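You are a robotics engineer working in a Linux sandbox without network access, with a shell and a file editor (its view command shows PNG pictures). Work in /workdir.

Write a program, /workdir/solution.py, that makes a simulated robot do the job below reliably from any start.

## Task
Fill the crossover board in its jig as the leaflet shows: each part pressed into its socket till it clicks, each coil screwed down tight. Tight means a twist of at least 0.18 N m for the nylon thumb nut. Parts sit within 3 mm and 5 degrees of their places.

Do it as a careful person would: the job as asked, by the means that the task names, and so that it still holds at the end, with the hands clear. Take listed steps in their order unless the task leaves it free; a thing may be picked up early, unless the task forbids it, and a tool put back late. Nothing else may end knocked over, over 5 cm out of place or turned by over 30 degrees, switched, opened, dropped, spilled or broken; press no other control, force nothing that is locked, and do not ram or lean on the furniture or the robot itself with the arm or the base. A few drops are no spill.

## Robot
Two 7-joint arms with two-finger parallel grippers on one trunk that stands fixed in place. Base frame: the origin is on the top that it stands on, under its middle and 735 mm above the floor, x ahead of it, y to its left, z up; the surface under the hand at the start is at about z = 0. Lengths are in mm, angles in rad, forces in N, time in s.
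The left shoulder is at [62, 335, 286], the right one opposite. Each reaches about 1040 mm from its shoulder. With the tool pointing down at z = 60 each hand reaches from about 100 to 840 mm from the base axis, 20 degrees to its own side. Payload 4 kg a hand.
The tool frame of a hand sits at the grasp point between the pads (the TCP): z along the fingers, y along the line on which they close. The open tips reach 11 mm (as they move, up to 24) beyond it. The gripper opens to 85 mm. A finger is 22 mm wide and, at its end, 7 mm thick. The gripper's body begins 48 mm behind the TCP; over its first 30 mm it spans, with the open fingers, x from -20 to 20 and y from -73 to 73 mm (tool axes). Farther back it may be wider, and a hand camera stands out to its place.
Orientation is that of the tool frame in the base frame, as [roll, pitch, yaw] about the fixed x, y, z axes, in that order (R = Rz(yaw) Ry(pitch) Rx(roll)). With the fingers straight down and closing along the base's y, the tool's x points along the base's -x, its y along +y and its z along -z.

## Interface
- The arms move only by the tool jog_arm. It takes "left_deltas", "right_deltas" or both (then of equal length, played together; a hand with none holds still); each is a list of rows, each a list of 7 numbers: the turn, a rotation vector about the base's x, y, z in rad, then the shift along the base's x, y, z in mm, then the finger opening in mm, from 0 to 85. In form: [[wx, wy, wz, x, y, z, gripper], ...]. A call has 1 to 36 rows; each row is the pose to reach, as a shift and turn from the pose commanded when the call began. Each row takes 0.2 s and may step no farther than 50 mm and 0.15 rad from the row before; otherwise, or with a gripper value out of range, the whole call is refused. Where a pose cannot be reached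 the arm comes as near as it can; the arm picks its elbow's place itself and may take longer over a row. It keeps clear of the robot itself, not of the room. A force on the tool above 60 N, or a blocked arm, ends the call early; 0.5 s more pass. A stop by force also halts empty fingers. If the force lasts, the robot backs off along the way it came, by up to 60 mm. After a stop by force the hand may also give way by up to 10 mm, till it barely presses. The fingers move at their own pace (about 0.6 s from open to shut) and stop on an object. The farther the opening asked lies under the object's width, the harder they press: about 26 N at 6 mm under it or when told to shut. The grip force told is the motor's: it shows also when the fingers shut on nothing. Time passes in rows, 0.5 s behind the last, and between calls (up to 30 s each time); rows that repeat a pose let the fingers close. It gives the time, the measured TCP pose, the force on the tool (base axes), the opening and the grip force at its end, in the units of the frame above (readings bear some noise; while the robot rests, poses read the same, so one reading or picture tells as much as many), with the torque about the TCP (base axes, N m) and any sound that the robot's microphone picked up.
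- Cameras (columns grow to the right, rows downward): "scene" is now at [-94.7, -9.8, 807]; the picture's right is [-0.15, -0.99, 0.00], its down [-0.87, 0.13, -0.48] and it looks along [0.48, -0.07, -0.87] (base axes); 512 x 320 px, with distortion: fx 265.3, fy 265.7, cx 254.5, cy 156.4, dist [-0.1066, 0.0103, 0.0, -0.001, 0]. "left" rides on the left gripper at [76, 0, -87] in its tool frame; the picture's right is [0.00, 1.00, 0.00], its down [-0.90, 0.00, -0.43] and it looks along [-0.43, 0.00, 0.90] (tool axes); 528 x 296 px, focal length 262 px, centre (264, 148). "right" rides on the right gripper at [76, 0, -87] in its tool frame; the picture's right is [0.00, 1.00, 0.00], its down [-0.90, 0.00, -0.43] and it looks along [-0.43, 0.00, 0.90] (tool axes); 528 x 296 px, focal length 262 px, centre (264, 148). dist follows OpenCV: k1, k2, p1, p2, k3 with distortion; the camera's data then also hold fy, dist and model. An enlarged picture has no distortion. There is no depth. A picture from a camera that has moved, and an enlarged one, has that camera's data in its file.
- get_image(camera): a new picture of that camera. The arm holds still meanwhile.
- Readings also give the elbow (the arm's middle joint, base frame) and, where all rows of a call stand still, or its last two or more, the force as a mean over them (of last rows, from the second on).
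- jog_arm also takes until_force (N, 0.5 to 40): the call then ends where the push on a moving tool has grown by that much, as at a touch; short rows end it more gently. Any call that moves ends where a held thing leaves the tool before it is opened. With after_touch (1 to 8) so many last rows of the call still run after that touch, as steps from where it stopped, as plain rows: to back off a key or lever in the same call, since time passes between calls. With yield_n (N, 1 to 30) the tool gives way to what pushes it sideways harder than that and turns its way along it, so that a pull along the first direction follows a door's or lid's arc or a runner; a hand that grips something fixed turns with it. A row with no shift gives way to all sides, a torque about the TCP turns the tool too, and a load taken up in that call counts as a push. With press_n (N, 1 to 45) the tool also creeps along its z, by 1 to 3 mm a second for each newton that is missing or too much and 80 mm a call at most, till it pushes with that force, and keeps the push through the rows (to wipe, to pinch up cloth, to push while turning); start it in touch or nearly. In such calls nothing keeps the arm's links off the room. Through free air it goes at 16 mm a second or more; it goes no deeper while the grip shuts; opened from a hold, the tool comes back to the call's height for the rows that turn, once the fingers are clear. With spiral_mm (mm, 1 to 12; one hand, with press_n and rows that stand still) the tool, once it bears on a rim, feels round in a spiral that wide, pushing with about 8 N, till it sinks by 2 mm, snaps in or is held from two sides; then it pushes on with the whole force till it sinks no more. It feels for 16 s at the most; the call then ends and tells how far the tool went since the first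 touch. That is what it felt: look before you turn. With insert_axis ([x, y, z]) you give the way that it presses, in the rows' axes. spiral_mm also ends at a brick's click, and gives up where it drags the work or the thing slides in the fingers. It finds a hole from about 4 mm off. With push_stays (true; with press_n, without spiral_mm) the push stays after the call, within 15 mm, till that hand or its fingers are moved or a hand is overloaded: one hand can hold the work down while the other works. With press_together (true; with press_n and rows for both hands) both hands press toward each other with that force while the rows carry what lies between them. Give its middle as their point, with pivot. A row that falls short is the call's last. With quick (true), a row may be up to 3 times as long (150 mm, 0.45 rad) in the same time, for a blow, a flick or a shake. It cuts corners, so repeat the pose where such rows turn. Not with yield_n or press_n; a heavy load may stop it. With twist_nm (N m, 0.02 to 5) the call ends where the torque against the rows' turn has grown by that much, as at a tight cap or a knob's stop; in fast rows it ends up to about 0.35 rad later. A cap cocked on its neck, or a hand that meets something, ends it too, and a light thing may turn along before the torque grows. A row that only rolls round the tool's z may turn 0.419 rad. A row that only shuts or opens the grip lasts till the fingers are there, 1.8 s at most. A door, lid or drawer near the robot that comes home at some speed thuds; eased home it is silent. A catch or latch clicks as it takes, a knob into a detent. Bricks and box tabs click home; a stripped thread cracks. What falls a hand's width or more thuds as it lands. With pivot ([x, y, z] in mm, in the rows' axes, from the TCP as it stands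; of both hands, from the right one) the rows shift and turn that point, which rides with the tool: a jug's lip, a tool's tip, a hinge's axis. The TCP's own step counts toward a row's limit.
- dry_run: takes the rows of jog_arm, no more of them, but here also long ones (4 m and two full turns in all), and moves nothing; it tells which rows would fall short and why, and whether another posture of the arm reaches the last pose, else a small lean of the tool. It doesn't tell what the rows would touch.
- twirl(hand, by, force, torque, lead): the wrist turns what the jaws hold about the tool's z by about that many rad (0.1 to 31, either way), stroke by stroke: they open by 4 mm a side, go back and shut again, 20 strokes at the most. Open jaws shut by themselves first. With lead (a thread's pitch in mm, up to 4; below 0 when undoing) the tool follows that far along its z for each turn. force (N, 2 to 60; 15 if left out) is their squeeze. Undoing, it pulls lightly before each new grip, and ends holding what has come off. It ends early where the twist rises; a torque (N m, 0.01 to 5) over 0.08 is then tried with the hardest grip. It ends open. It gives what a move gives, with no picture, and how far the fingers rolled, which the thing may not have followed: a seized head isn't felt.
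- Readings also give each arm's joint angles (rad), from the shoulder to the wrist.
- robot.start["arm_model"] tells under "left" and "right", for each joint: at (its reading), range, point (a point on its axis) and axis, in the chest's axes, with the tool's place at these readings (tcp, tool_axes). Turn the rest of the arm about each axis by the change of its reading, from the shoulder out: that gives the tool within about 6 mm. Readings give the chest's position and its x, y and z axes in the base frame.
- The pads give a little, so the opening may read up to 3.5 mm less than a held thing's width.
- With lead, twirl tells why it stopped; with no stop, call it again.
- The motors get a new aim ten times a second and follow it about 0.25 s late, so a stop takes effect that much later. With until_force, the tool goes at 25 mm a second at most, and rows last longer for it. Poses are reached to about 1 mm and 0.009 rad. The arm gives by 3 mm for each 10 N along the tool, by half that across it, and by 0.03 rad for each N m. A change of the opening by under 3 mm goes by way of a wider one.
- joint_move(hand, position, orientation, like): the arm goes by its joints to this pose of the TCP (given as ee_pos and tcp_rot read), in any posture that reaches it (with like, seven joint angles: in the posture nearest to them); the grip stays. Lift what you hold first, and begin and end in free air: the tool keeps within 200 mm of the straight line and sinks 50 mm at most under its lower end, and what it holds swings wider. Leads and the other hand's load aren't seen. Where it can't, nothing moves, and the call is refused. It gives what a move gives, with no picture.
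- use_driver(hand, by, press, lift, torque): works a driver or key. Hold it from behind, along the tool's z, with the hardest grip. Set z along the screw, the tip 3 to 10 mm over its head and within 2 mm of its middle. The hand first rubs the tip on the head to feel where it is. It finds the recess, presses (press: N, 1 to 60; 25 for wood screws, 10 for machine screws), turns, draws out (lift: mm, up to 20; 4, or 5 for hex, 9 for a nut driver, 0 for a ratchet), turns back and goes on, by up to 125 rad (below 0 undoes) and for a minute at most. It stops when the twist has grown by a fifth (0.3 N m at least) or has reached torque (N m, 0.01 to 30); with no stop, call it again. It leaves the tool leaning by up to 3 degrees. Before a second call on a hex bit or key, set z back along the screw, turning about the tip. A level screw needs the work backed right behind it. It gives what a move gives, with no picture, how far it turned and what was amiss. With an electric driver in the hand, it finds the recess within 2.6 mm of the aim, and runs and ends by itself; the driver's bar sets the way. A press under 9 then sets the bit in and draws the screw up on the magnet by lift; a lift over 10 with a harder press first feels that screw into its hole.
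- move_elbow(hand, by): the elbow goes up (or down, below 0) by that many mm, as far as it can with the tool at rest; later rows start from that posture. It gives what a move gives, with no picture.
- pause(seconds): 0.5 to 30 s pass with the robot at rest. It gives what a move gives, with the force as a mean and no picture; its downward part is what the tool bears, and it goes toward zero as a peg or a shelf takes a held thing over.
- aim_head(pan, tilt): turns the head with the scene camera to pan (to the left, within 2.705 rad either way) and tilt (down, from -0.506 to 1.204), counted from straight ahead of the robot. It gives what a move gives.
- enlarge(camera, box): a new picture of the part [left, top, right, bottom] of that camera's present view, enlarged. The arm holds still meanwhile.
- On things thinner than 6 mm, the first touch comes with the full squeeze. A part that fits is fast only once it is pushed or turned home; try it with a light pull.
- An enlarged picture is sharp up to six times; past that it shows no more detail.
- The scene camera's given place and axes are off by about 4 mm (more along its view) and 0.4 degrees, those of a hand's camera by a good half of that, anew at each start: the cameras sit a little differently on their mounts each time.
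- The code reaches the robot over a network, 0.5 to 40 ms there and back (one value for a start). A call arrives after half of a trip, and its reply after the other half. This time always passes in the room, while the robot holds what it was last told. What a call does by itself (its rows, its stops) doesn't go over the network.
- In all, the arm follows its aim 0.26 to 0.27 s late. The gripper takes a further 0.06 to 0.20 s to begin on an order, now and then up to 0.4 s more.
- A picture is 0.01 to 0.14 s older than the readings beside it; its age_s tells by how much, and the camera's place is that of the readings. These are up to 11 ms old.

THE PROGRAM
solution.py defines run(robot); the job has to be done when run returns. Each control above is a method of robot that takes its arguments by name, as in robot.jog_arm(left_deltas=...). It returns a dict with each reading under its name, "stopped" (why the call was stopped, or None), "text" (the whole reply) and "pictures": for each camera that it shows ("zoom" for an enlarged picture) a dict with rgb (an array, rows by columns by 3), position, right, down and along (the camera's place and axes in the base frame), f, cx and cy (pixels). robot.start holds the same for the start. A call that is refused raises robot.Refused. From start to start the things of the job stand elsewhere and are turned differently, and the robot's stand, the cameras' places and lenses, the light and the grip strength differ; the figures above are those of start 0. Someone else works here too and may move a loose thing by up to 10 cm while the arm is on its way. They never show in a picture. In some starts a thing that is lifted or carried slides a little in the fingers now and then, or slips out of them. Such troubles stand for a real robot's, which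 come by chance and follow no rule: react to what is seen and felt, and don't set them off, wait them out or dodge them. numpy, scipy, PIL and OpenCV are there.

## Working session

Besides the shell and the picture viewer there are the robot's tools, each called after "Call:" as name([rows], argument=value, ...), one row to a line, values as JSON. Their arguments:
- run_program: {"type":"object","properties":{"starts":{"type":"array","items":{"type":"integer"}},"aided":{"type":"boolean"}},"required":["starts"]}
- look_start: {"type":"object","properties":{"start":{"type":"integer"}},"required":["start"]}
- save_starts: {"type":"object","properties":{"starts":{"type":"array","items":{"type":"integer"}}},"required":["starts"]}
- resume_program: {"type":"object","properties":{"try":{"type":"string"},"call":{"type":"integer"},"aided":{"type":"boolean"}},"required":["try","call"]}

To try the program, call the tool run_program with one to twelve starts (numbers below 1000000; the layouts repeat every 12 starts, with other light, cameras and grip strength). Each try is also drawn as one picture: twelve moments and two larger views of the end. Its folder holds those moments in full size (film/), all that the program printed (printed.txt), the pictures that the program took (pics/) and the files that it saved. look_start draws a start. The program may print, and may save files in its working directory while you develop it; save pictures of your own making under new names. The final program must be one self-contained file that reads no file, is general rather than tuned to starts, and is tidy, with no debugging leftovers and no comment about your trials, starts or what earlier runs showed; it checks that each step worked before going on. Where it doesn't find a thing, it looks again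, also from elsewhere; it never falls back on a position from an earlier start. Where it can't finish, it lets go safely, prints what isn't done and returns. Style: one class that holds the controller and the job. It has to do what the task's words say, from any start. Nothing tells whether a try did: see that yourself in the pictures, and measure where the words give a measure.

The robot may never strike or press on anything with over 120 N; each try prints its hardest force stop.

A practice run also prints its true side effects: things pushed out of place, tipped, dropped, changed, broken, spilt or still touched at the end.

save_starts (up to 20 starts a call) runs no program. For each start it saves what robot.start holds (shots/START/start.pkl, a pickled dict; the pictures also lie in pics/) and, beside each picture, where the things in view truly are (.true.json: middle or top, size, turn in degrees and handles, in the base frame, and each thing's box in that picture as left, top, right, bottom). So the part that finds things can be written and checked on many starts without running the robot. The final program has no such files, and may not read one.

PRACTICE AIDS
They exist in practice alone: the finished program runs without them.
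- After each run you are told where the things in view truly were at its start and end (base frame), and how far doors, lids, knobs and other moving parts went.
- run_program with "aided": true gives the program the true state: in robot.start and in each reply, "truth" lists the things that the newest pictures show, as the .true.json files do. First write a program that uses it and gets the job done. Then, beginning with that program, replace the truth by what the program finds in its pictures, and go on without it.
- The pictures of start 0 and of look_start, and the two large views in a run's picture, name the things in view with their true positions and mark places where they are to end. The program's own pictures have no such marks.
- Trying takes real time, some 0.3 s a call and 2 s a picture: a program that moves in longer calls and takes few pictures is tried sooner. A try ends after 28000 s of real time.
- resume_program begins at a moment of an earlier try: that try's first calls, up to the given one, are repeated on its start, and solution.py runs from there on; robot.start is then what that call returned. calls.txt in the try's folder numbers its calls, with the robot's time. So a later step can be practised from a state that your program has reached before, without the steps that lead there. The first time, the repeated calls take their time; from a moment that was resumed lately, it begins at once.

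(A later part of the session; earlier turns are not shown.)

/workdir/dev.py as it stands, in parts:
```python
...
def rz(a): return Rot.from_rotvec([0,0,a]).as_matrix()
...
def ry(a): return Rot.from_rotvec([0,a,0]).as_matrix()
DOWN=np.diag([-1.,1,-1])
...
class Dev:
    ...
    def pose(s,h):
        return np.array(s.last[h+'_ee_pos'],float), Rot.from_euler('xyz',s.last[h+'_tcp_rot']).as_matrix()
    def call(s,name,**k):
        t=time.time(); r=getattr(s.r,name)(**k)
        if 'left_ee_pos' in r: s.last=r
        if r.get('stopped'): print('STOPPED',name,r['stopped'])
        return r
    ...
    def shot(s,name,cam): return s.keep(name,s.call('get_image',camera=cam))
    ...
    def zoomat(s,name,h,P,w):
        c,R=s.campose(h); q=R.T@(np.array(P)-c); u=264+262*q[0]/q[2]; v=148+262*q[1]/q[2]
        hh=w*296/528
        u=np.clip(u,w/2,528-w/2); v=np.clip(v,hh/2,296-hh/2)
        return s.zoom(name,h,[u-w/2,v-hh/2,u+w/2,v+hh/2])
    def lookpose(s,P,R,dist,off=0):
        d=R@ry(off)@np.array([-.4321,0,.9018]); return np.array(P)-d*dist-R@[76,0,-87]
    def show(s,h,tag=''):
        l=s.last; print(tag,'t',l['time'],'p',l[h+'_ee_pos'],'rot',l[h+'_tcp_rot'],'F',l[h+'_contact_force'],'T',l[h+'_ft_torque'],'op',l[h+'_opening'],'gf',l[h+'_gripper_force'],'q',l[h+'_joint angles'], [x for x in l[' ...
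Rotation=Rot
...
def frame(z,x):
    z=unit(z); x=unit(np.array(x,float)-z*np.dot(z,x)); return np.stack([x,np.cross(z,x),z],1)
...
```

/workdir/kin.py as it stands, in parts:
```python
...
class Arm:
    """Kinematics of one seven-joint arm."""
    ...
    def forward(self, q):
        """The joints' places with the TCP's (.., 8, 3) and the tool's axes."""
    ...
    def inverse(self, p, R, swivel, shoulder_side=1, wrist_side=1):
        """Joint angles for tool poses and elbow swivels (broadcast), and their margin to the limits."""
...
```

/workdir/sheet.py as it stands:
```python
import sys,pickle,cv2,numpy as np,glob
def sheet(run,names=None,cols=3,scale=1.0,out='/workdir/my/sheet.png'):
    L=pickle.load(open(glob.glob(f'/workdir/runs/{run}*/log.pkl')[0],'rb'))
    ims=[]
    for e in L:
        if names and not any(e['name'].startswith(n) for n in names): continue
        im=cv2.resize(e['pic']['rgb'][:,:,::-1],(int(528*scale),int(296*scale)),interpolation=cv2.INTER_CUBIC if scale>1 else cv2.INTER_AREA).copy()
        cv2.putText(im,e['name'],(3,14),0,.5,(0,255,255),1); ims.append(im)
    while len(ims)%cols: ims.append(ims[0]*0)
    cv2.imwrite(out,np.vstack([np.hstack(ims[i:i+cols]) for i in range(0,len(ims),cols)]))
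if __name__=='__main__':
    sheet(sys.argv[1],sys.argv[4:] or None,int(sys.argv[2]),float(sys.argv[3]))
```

```bash
cd /workdir; grep -v STOPPED runs/005_start0/printed.txt | cut -c1-260 | head -42; python3 sheet.py 005 3 1.2 gx gy trunk pole
```

```text
park jm dt 7.8 real 11.3 sw 0 m 0.75 err [0.1 0.1 0.1] [-0.59  4.   -3.  ] q [-0.02  0.1   0.    1.78  0.    1.26  0.02] dq [ 0.03  0.    0.03 -0.   -0.    0.    0.01] []
[312.94   0.13 316.49]
side jm dt 4.5 real 7.3 sw 0 m 0.04 err [0.16 0.07 0.11] [-1.37 -0.19  1.92] q [ 0.08  0.61 -0.    2.49 -1.65  1.57 -2.51] dq [ 0.   -0.    0.01 -0.   -0.    0.   -0.  ] []
 t 14.1 p [313.2, 0.2, 316.4] rot [1.573, -0.902, -3.141] F [-0.2, -1.1, -0.5] T [0.0, -0.01, 0.02] op 85.1 gf 0.1 q [0.082, 0.609, 0.005, 2.491, -1.646, 1.569, -2.515] []
 t 15.3 p [313.2, 0.2, 316.3] rot [1.573, -0.902, -3.141] F [0.9, 0.4, -0.7] T [-0.02, 0.03, 0.04] op 40.4 gf 0.1 q [0.082, 0.609, 0.005, 2.491, -1.646, 1.569, -2.515] []
 t 16.2 p [313.2, 0.2, 316.3] rot [1.573, -0.902, -3.141] F [-0.6, -1.0, 0.1] T [0.02, -0.05, -0.02] op 15.4 gf 0.1 q [0.082, 0.609, 0.005, 2.491, -1.646, 1.569, -2.515] []
side2 jm dt 14.3 real 11.2 sw 0 m 0.04 err [ 0.26 -0.23 -0.09] [1.41 1.6  0.71] q [ 0.08  0.61 -0.    2.49 -1.65  1.57  2.2 ] dq [ 0.    0.    0.01 -0.    0.    0.01 -0.  ] []
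side3 jm dt 5.3 real 4.6 sw 0 m 0.04 err [-0.44  0.17 -0.29] [-0.13 -0.19 -0.24] q [ 0.08  0.61 -0.    2.49 -1.65  1.57  0.63] dq [-0.01  0.   -0.02  0.   -0.   -0.01  0.01] []
park jm dt 5.5 real 4.6 sw 0 m 0.75 err [0.1 0.3 0.3] [1.58 5.   4.  ] q [-0.02  0.1  -0.    1.78 -0.    1.26  0.02] dq [ 0.07  0.    0.08 -0.   -0.01  0.01  0.02] []
trunk jm dt 6.1 real 7.8 sw -70 m 0.31 err [0.  0.3 0. ] [1.48 3.29 2.66] q [-0.29  1.41 -1.26  1.43 -0.07  1.73  1.87] dq [-0.  0.  0.  0. -0. -0. -0.] []
REFUSED trunk2 it found no way there; nothing moved [-1.14  0.41  0.    2.58 -0.33  1.62  3.09] -0.04604434169811267
park jm dt 6.1 real 6.2 sw 0 m 0.75 err [ 0.5  0.1 -0.1] [ 1.6  2.  -4. ] q [-0.02  0.1   0.    1.78  0.    1.26  0.02] dq [-0.04  0.   -0.04 -0.    0.01  0.   -0.01] []
board jm dt 2.5 real 3.7 sw 0 m 0.4 err [-0.3 -0.1 -0.1] [ 0.41 -1.    3.  ] q [ 0.58  0.27  0.    2.13 -0.    0.74 -0.58] dq [-0.03 -0.   -0.04  0.    0.02 -0.   -0.01] []
 t 60.5 p [330.7, -149.8, 100.6] rot [3.14, 0.002, -0.005] F [0.9, 0.2, -0.7] T [0.02, 0.0, 0.03] op 84.8 gf 0.0 q [0.559, 0.386, -0.031, 2.192, 0.021, 0.567, -0.613] []
 t 61.4 p [329.1, -149.8, 148.9] rot [-3.14, -0.004, 0.003] F [0.4, 0.7, -0.1] T [0.01, 0.0, -0.04] op 85.0 gf 0.1 q [0.553, 0.271, -0.04, 2.135, 0.017, 0.733, -0.602] []
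 t 62.4 p [330.2, -150.2, 100.7] rot [3.14, 0.004, 0.002] F [-0.1, 0.0, -0.5] T [-0.01, 0.01, 0.01] op 84.9 gf 0.1 q [0.555, 0.386, -0.035, 2.192, 0.024, 0.567, -0.606] []
board jm dt 5.2 real 7.5 sw 0 m 0.4 err [-0.2 -0.3 -0.1] [ 4.   -0.59 -0.2 ] q [ 0.58  0.27  0.    2.13 -0.    0.74 -2.16] dq [ 0.03 -0.    0.04  0.   -0.02 -0.    0.03] []
 t 68.7 p [331.2, -149.7, 101.5] rot [3.14, -0.005, -1.571] F [-0.5, -1.1, 1.1] T [0.03, 0.0, -0.03] op 84.9 gf 0.1 q [0.604, 0.384, 0.024, 2.189, -0.012, 0.574, -2.143] []
 t 69.7 p [330.1, -151.1, 150.1] rot [3.141, 0.004, -1.571] F [0.0, -0.2, 0.2] T [-0.01, 0.06, 0.01] op 84.9 gf 0.0 q [0.604, 0.267, 0.03, 2.135, -0.016, 0.738, -2.136] []
 t 70.6 p [330.1, -149.3, 98.3] rot [3.14, 0.0, -1.573] F [0.9, -0.2, 0.3] T [0.04, 0.05, 0.0] op 84.9 gf 0.2 q [0.609, 0.389, 0.031, 2.199, -0.024, 0.557, -2.133] []
table jm dt 9.2 real 7.3 sw 0 m 0.57 err [ 0.3 -0.1 -0.3] [-0.41  0.    0.  ] q [-0.79  0.38 -0.    1.96 -0.    0.81  0.79] dq [-0.01  0.   -0.02 -0.    0.01 -0.   -0.01] []
above t 81.5 p [328.0, -610.8, 33.5] rot [-3.14, 0.003, 0.002] F [-0.3, -0.4, -0.2] T [0.01, -0.01, 0.03] op 0.2 gf 21.2 q [-0.82, 0.635, -0.012, 2.046, 0.017, 0.464, 0.796] []
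touch0 t 84.7 p [331.1, -609.8, 23.9] rot [-3.14, 0.001, 0.002] F [0.7, 0.2, 0.5] T [0.0, -0.02, 0.02] op 0.2 gf 21.0 q [-0.813, 0.66, -0.012, 2.046, 0.017, 0.44, 0.789] ["stopped in row 13 (right hand): the force on the tool changed by as much as was asked; t
above t 86.0 p [329.0, -609.9, 34.4] rot [-3.14, 0.001, 0.002] F [-0.6, 0.5, -0.3] T [-0.02, -0.01, -0.01] op 14.8 gf 0.0 q [-0.819, 0.634, -0.014, 2.046, 0.019, 0.466, 0.792] []
touch15 t 89.0 p [329.6, -609.6, 24.1] rot [-3.14, 0.001, 0.002] F [0.0, 0.7, 1.5] T [-0.02, -0.05, -0.03] op 14.8 gf 0.1 q [-0.817, 0.658, -0.012, 2.051, 0.019, 0.436, 0.791] ["stopped in row 12 (right hand): the force on the tool changed by as much as was as
above t 90.4 p [330.0, -609.6, 34.4] rot [-3.141, 0.0, -0.007] F [0.2, 0.3, 0.3] T [0.05, -0.01, -0.01] op 30.1 gf 0.0 q [-0.813, 0.632, -0.01, 2.047, 0.016, 0.461, 0.782] []
touch30 t 93.7 p [330.4, -610.6, 23.5] rot [-3.141, 0.0, -0.007] F [0.8, 0.1, -0.6] T [0.05, 0.0, 0.03] op 30.1 gf 0.0 q [-0.815, 0.66, -0.01, 2.049, 0.017, 0.433, 0.784] ["stopped in row 14 (right hand): the force on the tool changed by as much as was asked; 
above t 95.0 p [329.8, -610.0, 33.6] rot [3.141, 0.0, 0.001] F [0.1, -0.3, 0.9] T [-0.02, 0.01, 0.01] op 44.8 gf 0.0 q [-0.819, 0.634, -0.014, 2.047, 0.021, 0.461, 0.789] []
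touch45 t 98.3 p [329.7, -609.9, 21.7] rot [3.141, 0.0, 0.001] F [-0.3, -0.8, -0.1] T [-0.05, -0.01, 0.01] op 44.8 gf 0.0 q [-0.817, 0.663, -0.014, 2.053, 0.021, 0.426, 0.789] ["stopped in row 14 (right hand): the force on the tool changed by as much as was as
above t 99.7 p [330.6, -609.9, 34.0] rot [3.141, 0.0, 0.001] F [-0.4, 0.4, -0.5] T [0.01, 0.02, -0.01] op 59.9 gf 0.0 q [-0.817, 0.635, -0.016, 2.046, 0.021, 0.463, 0.787] []
touch60 t 103.9 p [330.1, -610.0, 18.9] rot [3.141, 0.0, 0.001] F [-0.1, 0.1, 0.4] T [0.04, -0.01, -0.01] op 59.9 gf 0.2 q [-0.817, 0.67, -0.014, 2.053, 0.023, 0.419, 0.785] ["stopped in row 18 (right hand): the force on the tool changed by as much as was aske
above t 105.2 p [329.7, -609.6, 33.8] rot [3.141, 0.0, 0.001] F [0.4, 0.2, 0.9] T [0.02, 0.02, -0.01] op 84.8 gf 0.0 q [-0.819, 0.634, -0.016, 2.049, 0.023, 0.459, 0.787] []
touch85 t 111.0 p [329.2, -610.3, 10.8] rot [3.141, 0.0, 0.0] F [-0.2, -0.5, -0.2] T [0.05, 0.02, 0.0] op 85.2 gf 0.3 q [-0.819, 0.689, -0.014, 2.056, 0.024, 0.396, 0.785] ["stopped in row 27 (right hand): the force on the tool changed by as much as was asked;
{'stopped': None, 'text': 'right hand would fall short: row 1 (row 1: joint 4 at its end (1 is at the shoulder); short by 194.0 mm and 0.0 rad; no clear posture reaches the last pose from here)', 'right hand would fall short': 'row 1 (row 1: joint 4 at its end
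{'stopped': None, 'text': 'right hand would fall short: row 1 (row 1: joint 4 at its end (1 is at the shoulder); short by 473.0 mm and 0.0 rad; no clear posture reaches the last pose from here; it does with the tool turned by [0.0, 0.262, 0.0] rad about the ba
real 138.93360352516174
```

View /workdir/my/sheet.png

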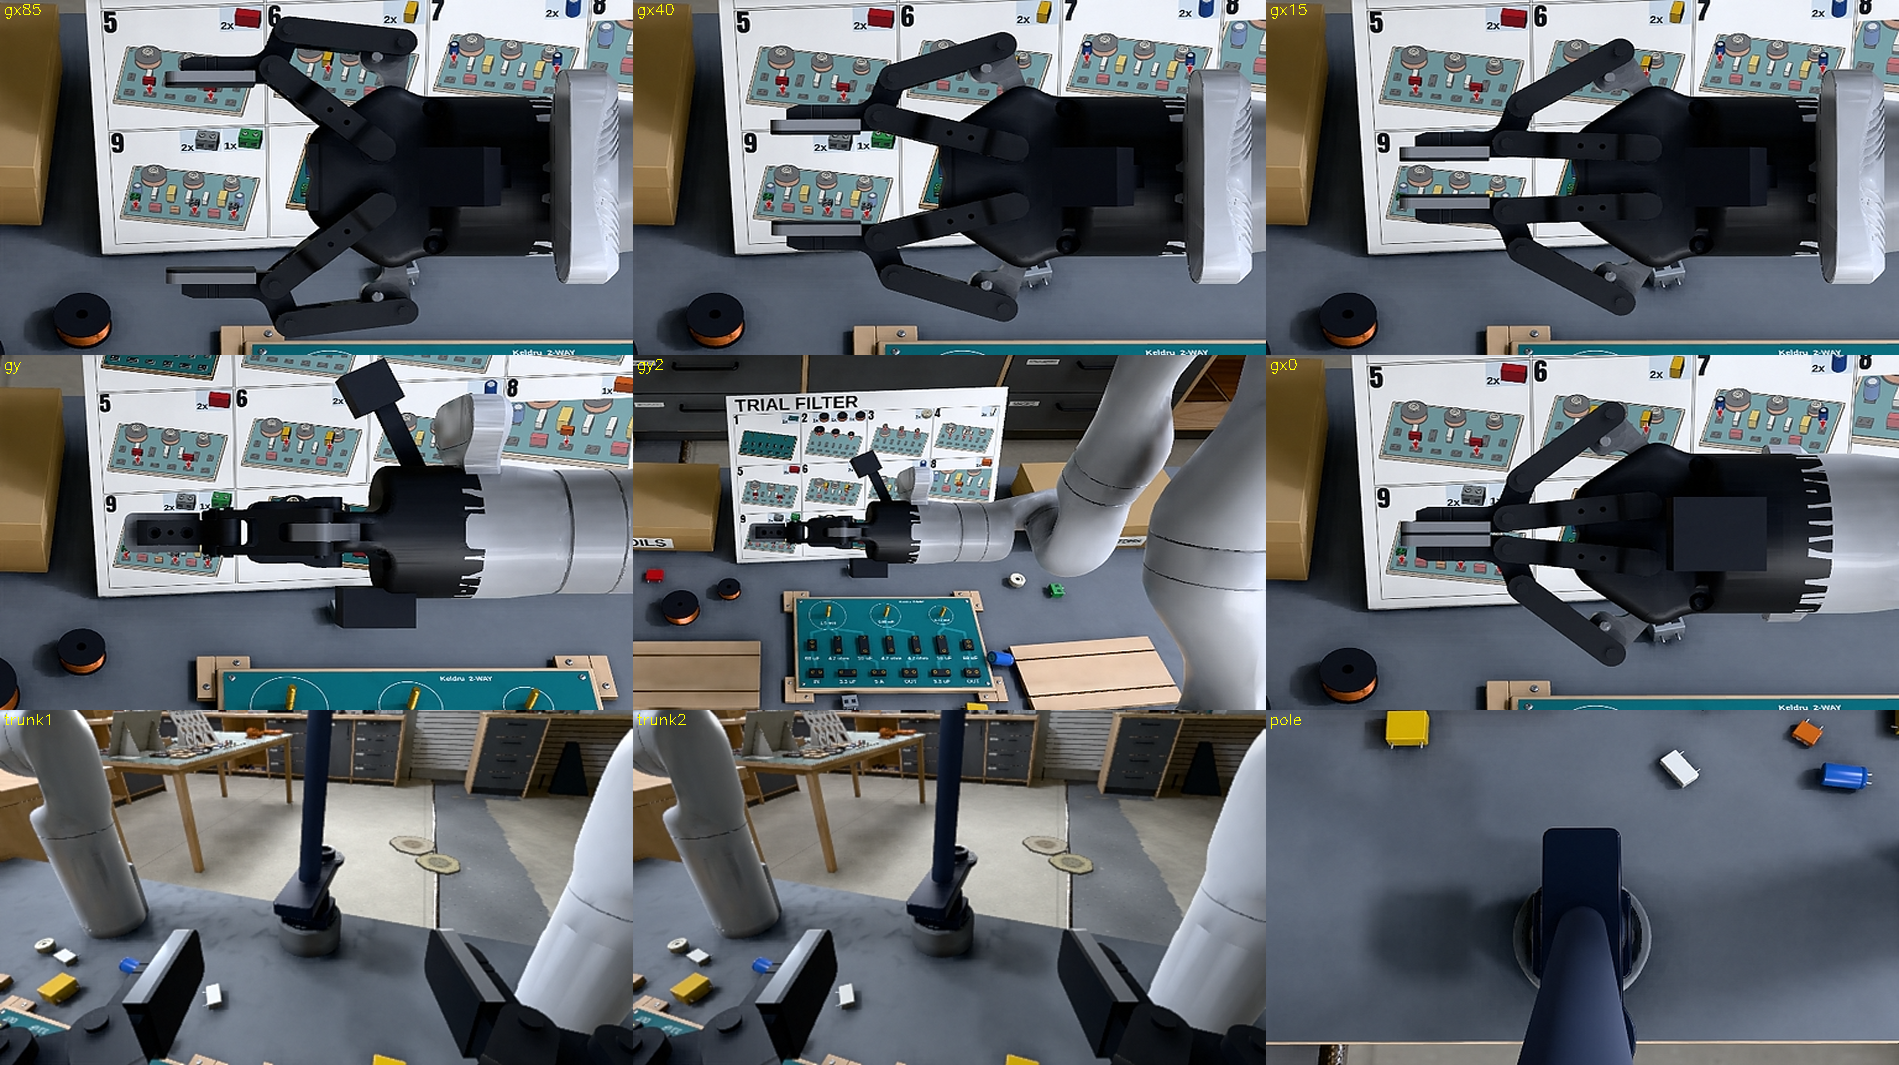

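```bash
cd /workdir; cat > t.py <<'EOF'
import pickle,numpy as np,cv2
from scipy.spatial.transform import Rotation
L={e['name']:e for e in pickle.load(open('runs/005_start0/log.pkl','rb'))}
def rect(name,ax,zr,r,s,off=0):
    e=L[name]; c=e['pic']; p=np.array(e['state']['right_ee_pos']); R=Rotation.from_euler('xyz',e['state']['right_tcp_rot']).as_matrix()
    Z,Y=np.meshgrid(np.arange(zr[0],zr[1],1/s),np.arange(r[0],r[1],1/s))
    P=p+Z[...,None]*R[:,2]+Y[...,None]*R[:,ax]+off*R[:,1-ax]
    q=(P-c['position'])@np.array([c['right'],c['down'],c['along']]).T
    im=cv2.remap(c['rgb'][:,:,::-1],(c['cx']+c['f']*q[...,0]/q[...,2]).astype('f4'),(c['cy']+c['f']*q[...,1]/q[...,2]).astype('f4'),cv2.INTER_CUBIC)
    im=(255*(im/255.)**.55).astype('u1')
    for z in range(zr[0],zr[1],10):
        x=int((z-zr[0])*s); cv2.line(im,(x,0),(x,2000),(0,0,255) if z%50==0 else (0,200,200),1)
        if z%20==0: cv2.putText(im,str(z),(x+1,10),0,.35,(255,0,0),1)
    for y in range(r[0],r[1],10):
        x=int((y-r[0])*s); cv2.line(im,(0,x),(2000,x),(0,0,255) if y%50==0 else (0,200,200),1)
        if y%20==0: cv2.putText(im,str(y),(1,x-1),0,.35,(255,0,0),1)
    return im
a=[rect(n,1,(-170,40),(-80,80),4,10) for n in('gx85','gx40','gx15')]+[rect('gy',0,(-170,40),(-60,100),4)]
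cv2.imwrite('my/a.png',np.vstack([np.hstack(a[:2]),np.hstack(a[2:])]))
EOF
python3 t.py
```

```text
(no output)
```

View /workdir/my/a.png

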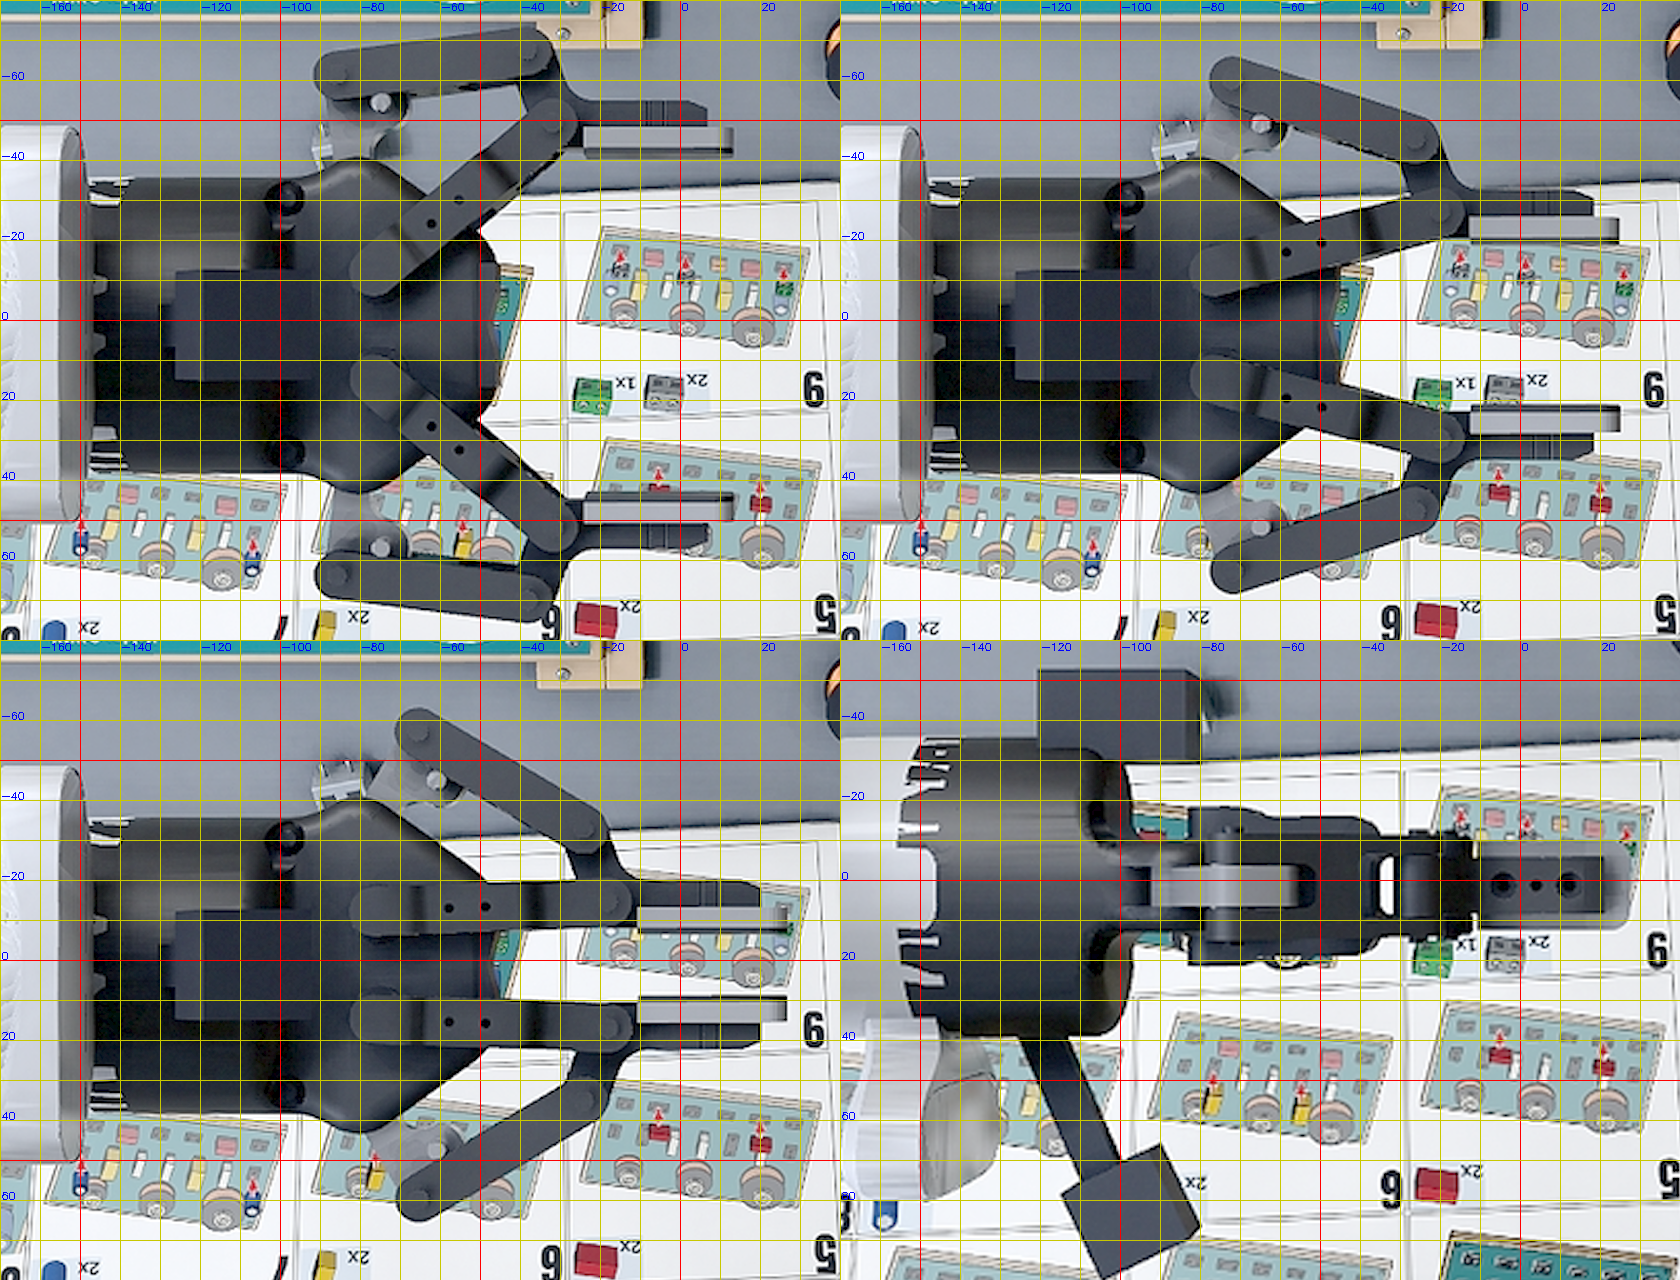

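```bash
cd /workdir
cat >> dev.py <<'EOF'
class Dev2(Dev):
    def __init__(s,robot):
        super().__init__(robot); s.cmd={h:s.pose(h) for h in('left','right')}
        s.arms={k:Arm(robot.start['arm_model'][k],robot.start['chest position']) for k in('left','right')}
    def q(s,h): return np.array(s.last[h+'_joint angles'])
    def play(s,paths,**k):
        n=max(len(v) for v in paths.values()); out=None
        for i in range(0,n,36):
            a={}
            for h,v in paths.items():
                v=(v+[v[-1]]*n)[i:min(n,i+36)]; p0,R0=s.cmd[h]
                a[h+'_deltas']=[[*map(float,Rot.from_matrix(R@R0.T).as_rotvec()),*map(float,p-p0),float(s.grip[h])] for p,R in v]; s.cmd[h]=v[-1]
            out=s.call('jog_arm',**a,**k)
            if out['stopped'] or 'press_n' in k:
                for h in paths: s.cmd[h]=s.pose(h)
                break
        return out
    def linepath(s,h,p,R=None,step=40):
        p0,R0=s.cmd[h]; R=R0 if R is None else R; p=np.array(p,float); w=Rot.from_matrix(R@R0.T).as_rotvec()
        n=max(1,int(np.ceil(max(np.linalg.norm(p-p0)/step,np.linalg.norm(w)/.14))))
        return [(p0+(p-p0)*i/n,Rot.from_rotvec(w*i/n).as_matrix()@R0) for i in range(1,n+1)]
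    def move(s,h,p,R=None,g=None,step=40,hold=0,**k):
        if g is not None: s.grip[h]=g
        v=s.linepath(h,p,R,step); return s.play({h:v+[v[-1]]*hold},**k)
    def jpath(s,h,p,R):
        a=s.arms[h]; S=np.radians(np.arange(-60,61,10.)); q,m=a.inverse(np.array(p,float),R,S); i=np.argmax(np.minimum(m,.45)-.2*np.abs(S))
        if m[i]<0.05: print('margin',m[i],q[i])
        P,RR=a.forward(s.q(h)+(q[i]-s.q(h))*np.linspace(0,1,200)[:,None]); P=P[:,-1]
        c=np.r_[0,np.cumsum(np.maximum(np.linalg.norm(np.diff(P,axis=0),axis=1)/42,Rot.from_matrix(RR[1:]@RR[:-1].transpose(0,2,1)).magnitude()/.13))]
        n=int(np.ceil(c[-1])); idx=np.searchsorted(c,c[-1]*np.arange(1,n)/n)
        s.want=q[i]
        return [(P[j],RR[j]) for j in idx]+[(np.array(p,float),R)]
    def go(s,**t):
        t0=s.last['time']; v={h:s.jpath(h,*x) for h,x in t.items()}; s.play(v)
        for h,x in t.items():
            p,R=s.pose(h); print(h,'rows',len(v[h]),'dt',round(s.last['time']-t0,1),'err',p-x[0],Rot.from_matrix(R@x[1].T).as_rotvec()*1000,'q',s.q(h),'want',s.want,[x for x in s.last['text'].split('\n') if not x.startswith(('left','right','time','chest','head'))])
    def fine(s,h,p,R,n=2):
        for _ in range(n):
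            pm,Rm=s.pose(h); pc,Rc=s.cmd[h]; s.move(h,pc+p-pm,R@Rm.T@Rc,hold=1); pm,Rm=s.pose(h)
            print('  fine',pm-p,Rot.from_matrix(Rm@R.T).as_rotvec()*1000)
EOF
cat > e3.py <<'EOF'
def run(robot):
    d=Dev2(robot); T=time.time()
    OUT=rz(np.pi)@DOWN
    park={'left':([330,480,260],rz(.5)@OUT),'right':([330,-520,260],rz(-.5)@OUT)}
    d.go(**park)
    B=np.array([315,-130,20])
    for h,sg in (('right',1),('left',-1)):
        for k,(yaw,tilt,dist) in enumerate([(30,25,330),(-30,5,300),(-70,20,300),(30,0,260),(110,20,300),(110,-10,260)]):
            R=rz(sg*(yaw+(25 if sg<0 else 0))*D)@ry(-tilt*D)@OUT
            p=d.lookpose(B,R,dist); d.go(**{h:(p,R)}); d.call('pause',seconds=.5); print('  settled',d.pose(h)[0]-p)
            d.zoomat(f'cal_{h}{k}',h,B,340)
        d.fine(h,p,R,3)
        if h=='left':
            for n,P in dict(fuse=[190,-187,5],blue=[144,-213,10],yel=[189,143,9],grey=[221,-105,7],res=[155,-81,6],red=[456,193,6],coil=[388,143,12]).items():
                az=np.arctan2(P[1]-335,P[0]-62)
                if n=='yel': az=-.2; P0=P
                for k,(yaw,tilt) in enumerate([(-50,15),(50,-10)]):
                    R=rz(az+yaw*D)@ry(-tilt*D)@OUT
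                    if n=='yel': R=rz(-.6+yaw*D*.3)@ry(10*D)@OUT
                    d.go(left=(d.lookpose(P,R,200),R)); d.call('pause',seconds=.5); d.zoomat(f'{n}{k}',h,P,100 if n!='coil' else 160)
        else:
            for n,P in dict(nut=[404,-621,7],green=[424,-450,7]).items():
                az=np.arctan2(P[1]+335,P[0]-62)
                for k,(yaw,tilt) in enumerate([(-50,15),(50,-10)]):
                    R=rz(az+yaw*D)@ry(-tilt*D)@OUT
                    d.go(right=(d.lookpose(P,R,200),R)); d.call('pause',seconds=.5); d.zoomat(f'{n}{k}',h,P,100)
        d.go(**{h:park[h]})
    # dry handover
    H=np.array([380,60,130.]); c=np.sqrt(.5)
    zA=np.array([0,-c,-c]); zB=np.array([0,c,-c])
    RA=frame(zA,zB); RB=frame(zB,[1,0,0])
    d.grip['left']=20; d.grip['right']=18
    pA=H-zA*(24-3.5)+zB*12; pB=H-zB*24
    d.go(left=(pA,RA),right=(pB-zB*50,RB))
    for k in (20,8,3,0):
        d.move('right',pB-zB*k,step=10,hold=1); d.show('right',f'gap{k+1} want {pB-zB*k}')
    d.shot('hoL','left'); d.shot('hoR','right')
    d.grip['left']=30; d.move('left',pA,hold=3); d.move('right',pB+zB*10,step=5,hold=1); d.show('right',f'between {pB+zB*10}')
    d.shot('hoL2','left'); d.shot('hoR2','right')
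    print('real',time.time()-T)
EOF
cat dev.py kin.py e3.py > solution.py
```

```text
(no output)
```

Call:
run_program(starts=[0])

```text
start 0: the program ran to its end; ended at 147 s after 110 calls; force stops 0; side effects: none; picture: runs/006_start0/film.png
truly, at the start (base frame, mm): large copper coil middle [388.0, 143.0, 12.0], turned 136.0 degrees; medium copper coil middle [460.0, 303.0, 10.0], turned 170.0 degrees; small copper coil middle [428.0, 71.0, 9.0], turned 0.0 degrees; blue capacitor middle [144.0, -213.0, 10.0], turned -98.0 degrees; ceramic resistor middle [225.0, 277.0, 6.0], turned 73.0 degrees; yellow capacitor middle [202.0, -271.0, 9.0], turned 84.0 degrees; ceramic resistor middle [155.0, -81.0, 6.0], turned -53.0 degrees; ceramic resistor middle [151.0, -323.0, 6.0], turned 168.0 degrees; yellow capacitor middle [189.0, 143.0, 9.0], turned 177.0 degrees; blue capacitor middle [291.0, -328.0, 15.0], turned -87.0 degrees; green terminal block middle [424.0, -450.0, 7.0], turned 1.0 degrees; red capacitor middle [387.0, 299.0, 6.0], turned -113.0 degrees; plug-in fuse middle [190.0, -187.0, 5.0], turned 54.0 degrees; grey terminal block middle [468.0, -132.0, 7.0], turned -78.0 degrees; red capacitor middle [456.0, 193.0, 6.0], turned 89.0 degrees; grey terminal block middle [221.0, -105.0, 7.0], turned 95.0 degrees
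truly, at the end (base frame, mm): large copper coil middle [388.0, 143.0, 12.0], turned 136.0 degrees; medium copper coil middle [460.0, 303.0, 10.0], turned 170.0 degrees; small copper coil middle [428.0, 71.0, 9.0], turned 0.0 degrees; blue capacitor middle [144.0, -213.0, 10.0], turned -98.0 degrees; ceramic resistor middle [225.0, 277.0, 6.0], turned 73.0 degrees; yellow capacitor middle [202.0, -271.0, 9.0], turned 84.0 degrees; ceramic resistor middle [155.0, -81.0, 6.0], turned -53.0 degrees; ceramic resistor middle [151.0, -323.0, 6.0], turned 168.0 degrees; yellow capacitor middle [189.0, 143.0, 9.0], turned 177.0 degrees; blue capacitor middle [291.0, -328.0, 15.0], turned -87.0 degrees; green terminal block middle [424.0, -450.0, 7.0], turned 1.0 degrees; red capacitor middle [387.0, 299.0, 6.0], turned -113.0 degrees; plug-in fuse middle [190.0, -187.0, 5.0], turned 54.0 degrees; grey terminal block middle [468.0, -132.0, 7.0], turned -78.0 degrees; red capacitor middle [456.0, 193.0, 6.0], turned 89.0 degrees; grey terminal block middle [221.0, -105.0, 7.0], turned 95.0 degrees
1.01 -0.66] []
left rows 15 dt 3.6 err [ 0.14 -0.    0.92] [ 1.19 -1.41 -3.38] q [ 0.67  0.58 -0.66  2.05  0.28  0.48  0.77] want [ 1.14  0.48 -0.    2.07 -0.48  0.51  1.49] []
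left rows 14 dt 3.3 err [-0.1   0.38  0.77] [-0.72  2.02  2.47] q [ 1.17  0.65 -0.06  1.7  -0.1   0.93 -0.68] want [ 1.21  0.65  0.    1.7  -0.15  0.93 -0.64] []
left rows 11 dt 2.8 err [-2.24  0.17  0.92] [-4.69 -2.33 -1.27] q [-0.2   0.52 -0.45  2.08 -0.03  0.45  1.07] want [ 0.13  0.48  0.    2.08 -0.49  0.51  1.51] []
left rows 14 dt 3.3 err [-0.18  0.49  0.57] [1.31 4.78 1.62] q [ 0.33  0.65  0.2   1.71 -0.28  0.95 -0.51] want [ 0.2   0.64  0.    1.71 -0.15  0.92 -0.63] []
left rows 16 dt 3.8 err [-0.37 -0.3  -0.58] [-1.28 -5.69  1.38] q [-0.09  0.46 -0.5   2.19 -0.04  0.41  1.09] want [ 0.29  0.4   0.    2.2  -0.53  0.48  1.58] []
left rows 14 dt 3.3 err [-0.05 -0.04  1.27] [-0.96 -1.97  3.87] q [ 0.49  0.56  0.16  1.85 -0.26  0.88 -0.51] want [ 0.38  0.56  0.    1.85 -0.15  0.87 -0.61] []
left rows 10 dt 2.8 err [-0.3 -0.7  1.5] [-0.44  2.04  1.  ] q [-0.11  0.05  0.42  1.97 -0.02  1.13  0.04] want [-0.51  0.06 -0.    1.96  0.    1.12  0.01] []
left rows 12 dt 3.3 err [0.   0.42 0.99] [-3.6  -1.12  1.33] q [ 0.18  0.52  0.13  2.27 -1.33  0.88 -0.47] want [ 0.35  0.43 -0.    2.16 -1.33  0.75  0.76] []
right rows 14 dt 3.3 err [-0.3  -0.27  0.57] [-4.81  1.99  4.  ] q [-0.23  0.58 -0.81  2.13 -0.92  0.38  0.41] want [ 0.35  0.43 -0.    2.16 -1.33  0.75  0.76] []
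gap21 want [380.    28.89 161.11] t 140.9 p [380.3, 28.4, 160.8] rot [-2.36, 0.002, 0.002] F [0.1, 0.4, -0.3] T [-0.01, 0.01, 0.0] op 17.7 gf 0.2 q [-0.182, 0.672, -0.841, 2.128, -0.953, 0.258, 0.457] []
gap9 want [380.    37.37 152.63] t 142.1 p [379.9, 37.0, 152.1] rot [-2.36, 0.002, 0.004] F [-0.3, 0.5, 0.6] T [0.03, -0.03, 0.01] op 17.7 gf 0.1 q [-0.164, 0.712, -0.859, 2.124, -0.967, 0.208, 0.473] []
gap4 want [380.    40.91 149.09] t 143.0 p [379.9, 40.8, 148.8] rot [-2.36, 0.002, 0.002] F [-0.5, -0.3, -0.1] T [0.0, -0.01, -0.02] op 17.7 gf 0.0 q [-0.155, 0.728, -0.866, 2.121, -0.97, 0.19, 0.478] []
gap1 want [380.    43.03 146.97] t 143.9 p [380.3, 42.7, 147.7] rot [-2.36, 0.002, 0.002] F [-0.1, 0.0, 0.2] T [0.02, 0.02, -0.06] op 17.7 gf 0.0 q [-0.152, 0.733, -0.866, 2.119, -0.97, 0.183, 0.478] []
between [380.   50.1 139.9] t 146.6 p [379.8, 49.0, 140.4] rot [-2.36, 0.002, 0.002] F [0.9, 1.0, 0.2] T [-0.02, 0.04, 0.0] op 17.7 gf 0.0 q [-0.141, 0.766, -0.883, 2.115, -0.977, 0.143, 0.49] []
real 208.20949792861938
```

```bash
cd /workdir; cut -c1-250 runs/006_start0/printed.txt | grep -v settled | awk 'NR<22 || NR>42'; grep settled runs/006_start0/printed.txt | tr '\n' ' '; python3 sheet.py 006 5 0.7
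```

```text
left rows 29 dt 6.4 err [-0.6 -0.6 -0.6] [ 0.04 -3.4   1.  ] q [-0.12  0.05  0.41  1.98 -0.02  1.12  0.04] want [-0.62  0.11  0.    1.9  -0.    1.13  0.12] []
right rows 21 dt 6.4 err [ 0.6 -0.1 -0.4] [-1.4   0.76  1.  ] q [-0.24  0.11  0.41  1.92 -0.05  1.13  0.18] want [-0.62  0.11  0.    1.9  -0.    1.13  0.12] []
right rows 10 dt 2.5 err [-2.89 -1.18  0.29] [-3.33 -6.16 -1.4 ] q [ 0.37 -0.24 -0.34  2.39  0.02  0.55 -0.2 ] want [-1.87  0.23 -2.67  2.38  0.4   0.58 -0.56] []
right rows 9 dt 2.4 err [ 0.39  0.31 -0.02] [-3.97  0.29  0.28] q [ 0.34  0.2  -0.35  2.01  0.19  0.93 -1.32] want [ 0.63  0.18  0.    2.02  0.1   0.91 -1.22] []
right rows 6 dt 1.7 err [-0.57  0.87  1.89] [ 1.21 -3.15 -2.04] q [ 0.83  0.3  -0.17  1.9   0.36  1.19 -2.4 ] want [ 0.96  0.3   0.    1.9   0.31  1.16 -2.34] []
right rows 14 dt 3.4 err [-0.18 -0.37  0.13] [ 1.48 -3.76 -1.6 ] q [ 0.22  0.36 -0.55  1.99  0.24  0.85 -0.38] want [ 0.65  0.3  -0.    2.   -0.    0.84 -0.12] []
right rows 12 dt 2.9 err [ 0.77 -0.47  0.89] [-0.78 -3.88  0.91] q [-0.68  0.42 -1.26  2.08  0.08  0.86  1.33] want [ 0.29  0.16 -0.    2.1  -0.43  0.95  1.9 ] []
right rows 5 dt 1.6 err [-0.2   1.4  -0.02] [-3.53  2.48  0.51] q [ 0.41  0.48 -0.76  1.94  0.52  1.04  0.48] want [0.96 0.36 0.   1.97 0.18 0.92 0.85] []
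  fine [ 0.7  -0.5   0.68] [-0.98  1.31  0.86]
  fine [-0.5  -0.1  -0.42] [-0.98  1.31  0.86]
  fine [ 0.8  -0.5  -0.52] [-0.98  1.31  0.86]
right rows 27 dt 5.9 err [-1.08 -1.3  -0.78] [-0.21  3.47 -0.8 ] q [-0.26  0.53  0.37  1.99  0.08  0.5  -1.07] want [-0.52  0.52 -0.    1.98  0.44  0.55 -1.42] []
right rows 14 dt 3.5 err [0.24 0.46 0.17] [ 0.05 -3.58  1.9 ] q [-0.74  0.71 -0.25  1.59  0.33  1.01  0.52] want [-0.58  0.69 -0.    1.6   0.14  0.98  0.67] []
right rows 12 dt 3.1 err [ 1.17  0.26 -0.28] [ 1.45  1.21 -0.89] q [ 0.12  0.43  0.29  2.2   0.26  0.41 -1.27] want [-0.1   0.42 -0.    2.19  0.54  0.46 -1.55] []
right rows 14 dt 3.3 err [ 0.54  0.32 -0.53] [2.2  3.14 3.31] q [-0.43  0.62 -0.37  1.83  0.41  0.92  0.4 ] want [-0.18  0.58 -0.    1.84  0.16  0.86  0.63] []
right rows 9 dt 2.4 err [-1.6 -0.2 -0.8] [-0.6  -1.95 -3.  ] q [-0.75  0.11 -0.15  1.91  0.02  1.12  0.1 ] want [-0.62  0.11  0.    1.9  -0.    1.13  0.12] []
left rows 16 dt 3.7 err [-1.67 -0.27 -0.61] [-1.06 -1.4   2.18] q [ 0.92  0.27 -0.24  1.9   0.26  0.56 -0.37] want [ 1.11  0.25  0.    1.9   0.12  0.56 -0.23] []
left rows 9 dt 2.4 err [-0.69  0.34 -0.62] [ 1.38  2.4  -0.13] q [ 1.06  0.6   0.02  1.35  0.07  1.15 -1.16] want [ 1.04  0.6   0.    1.35  0.09  1.15 -1.17] []
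left rows 6 dt 1.8 err [0.95 0.85 0.19] [ 0.97 -1.76 -0.6 ] q [ 1.4   0.71  0.28  1.21  0.14  1.38 -2.  ] want [ 1.26  0.71 -0.    1.2   0.31  1.41 -2.13] []
left rows 14 dt 3.3 err [ 0.35 -0.23  0.23] [ 0.91 -1.3  -0.07] q [ 0.91  0.73 -0.28  1.27  0.2   1.17 -0.24] want [ 1.06  0.71  0.    1.28  0.    1.15 -0.1 ] []
left rows 12 dt 2.9 err [ 0.45 -0.15  0.19] [0.44 0.35 0.99] q [ 0.37  0.72 -0.85  1.45  0.2   1.08  1.22] want [ 0.84  0.56  0.    1.47 -0.39  1.12  1.69] []
gap21 want [380.    28.89 161.11] t 140.9 p [380.3, 28.4, 160.8] rot [-2.36, 0.002, 0.002] F [0.1, 0.4, -0.3] T [-0.01, 0.01, 0.0] op 17.7 gf 0.2 q [-0.182, 0.672, -0.841, 2.128, -0.953, 0.258, 0.457] []
gap9 want [380.    37.37 152.63] t 142.1 p [379.9, 37.0, 152.1] rot [-2.36, 0.002, 0.004] F [-0.3, 0.5, 0.6] T [0.03, -0.03, 0.01] op 17.7 gf 0.1 q [-0.164, 0.712, -0.859, 2.124, -0.967, 0.208, 0.473] []
gap4 want [380.    40.91 149.09] t 143.0 p [379.9, 40.8, 148.8] rot [-2.36, 0.002, 0.002] F [-0.5, -0.3, -0.1] T [0.0, -0.01, -0.02] op 17.7 gf 0.0 q [-0.155, 0.728, -0.866, 2.121, -0.97, 0.19, 0.478] []
gap1 want [380.    43.03 146.97] t 143.9 p [380.3, 42.7, 147.7] rot [-2.36, 0.002, 0.002] F [-0.1, 0.0, 0.2] T [0.02, 0.02, -0.06] op 17.7 gf 0.0 q [-0.152, 0.733, -0.866, 2.119, -0.97, 0.183, 0.478] []
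between [380.   50.1 139.9] t 146.6 p [379.8, 49.0, 140.4] rot [-2.36, 0.002, 0.002] F [0.9, 1.0, 0.2] T [-0.02, 0.04, 0.0] op 17.7 gf 0.0 q [-0.141, 0.766, -0.883, 2.115, -0.977, 0.143, 0.49] []
real 208.20949792861938
  settled [-2.49 -1.38 -0.01]   settled [ 0.39  0.31 -0.12]   settled [-0.47  0.87  1.39]   settled [ 0.42 -0.57 -0.67]   settled [ 0.77 -0.47  0.89]   settled [-0.3   1.6   0.48]   settled [-0.87 -0.17 -0.31]   settled [-0.59  0.04 -0.12]   settled [0.25 0.85 0.69]   settled [ 0.25 -0.13  0.43]   settled [ 0.35 -0.45  0.29]   settled [0.72 0.42 0.18] 
```

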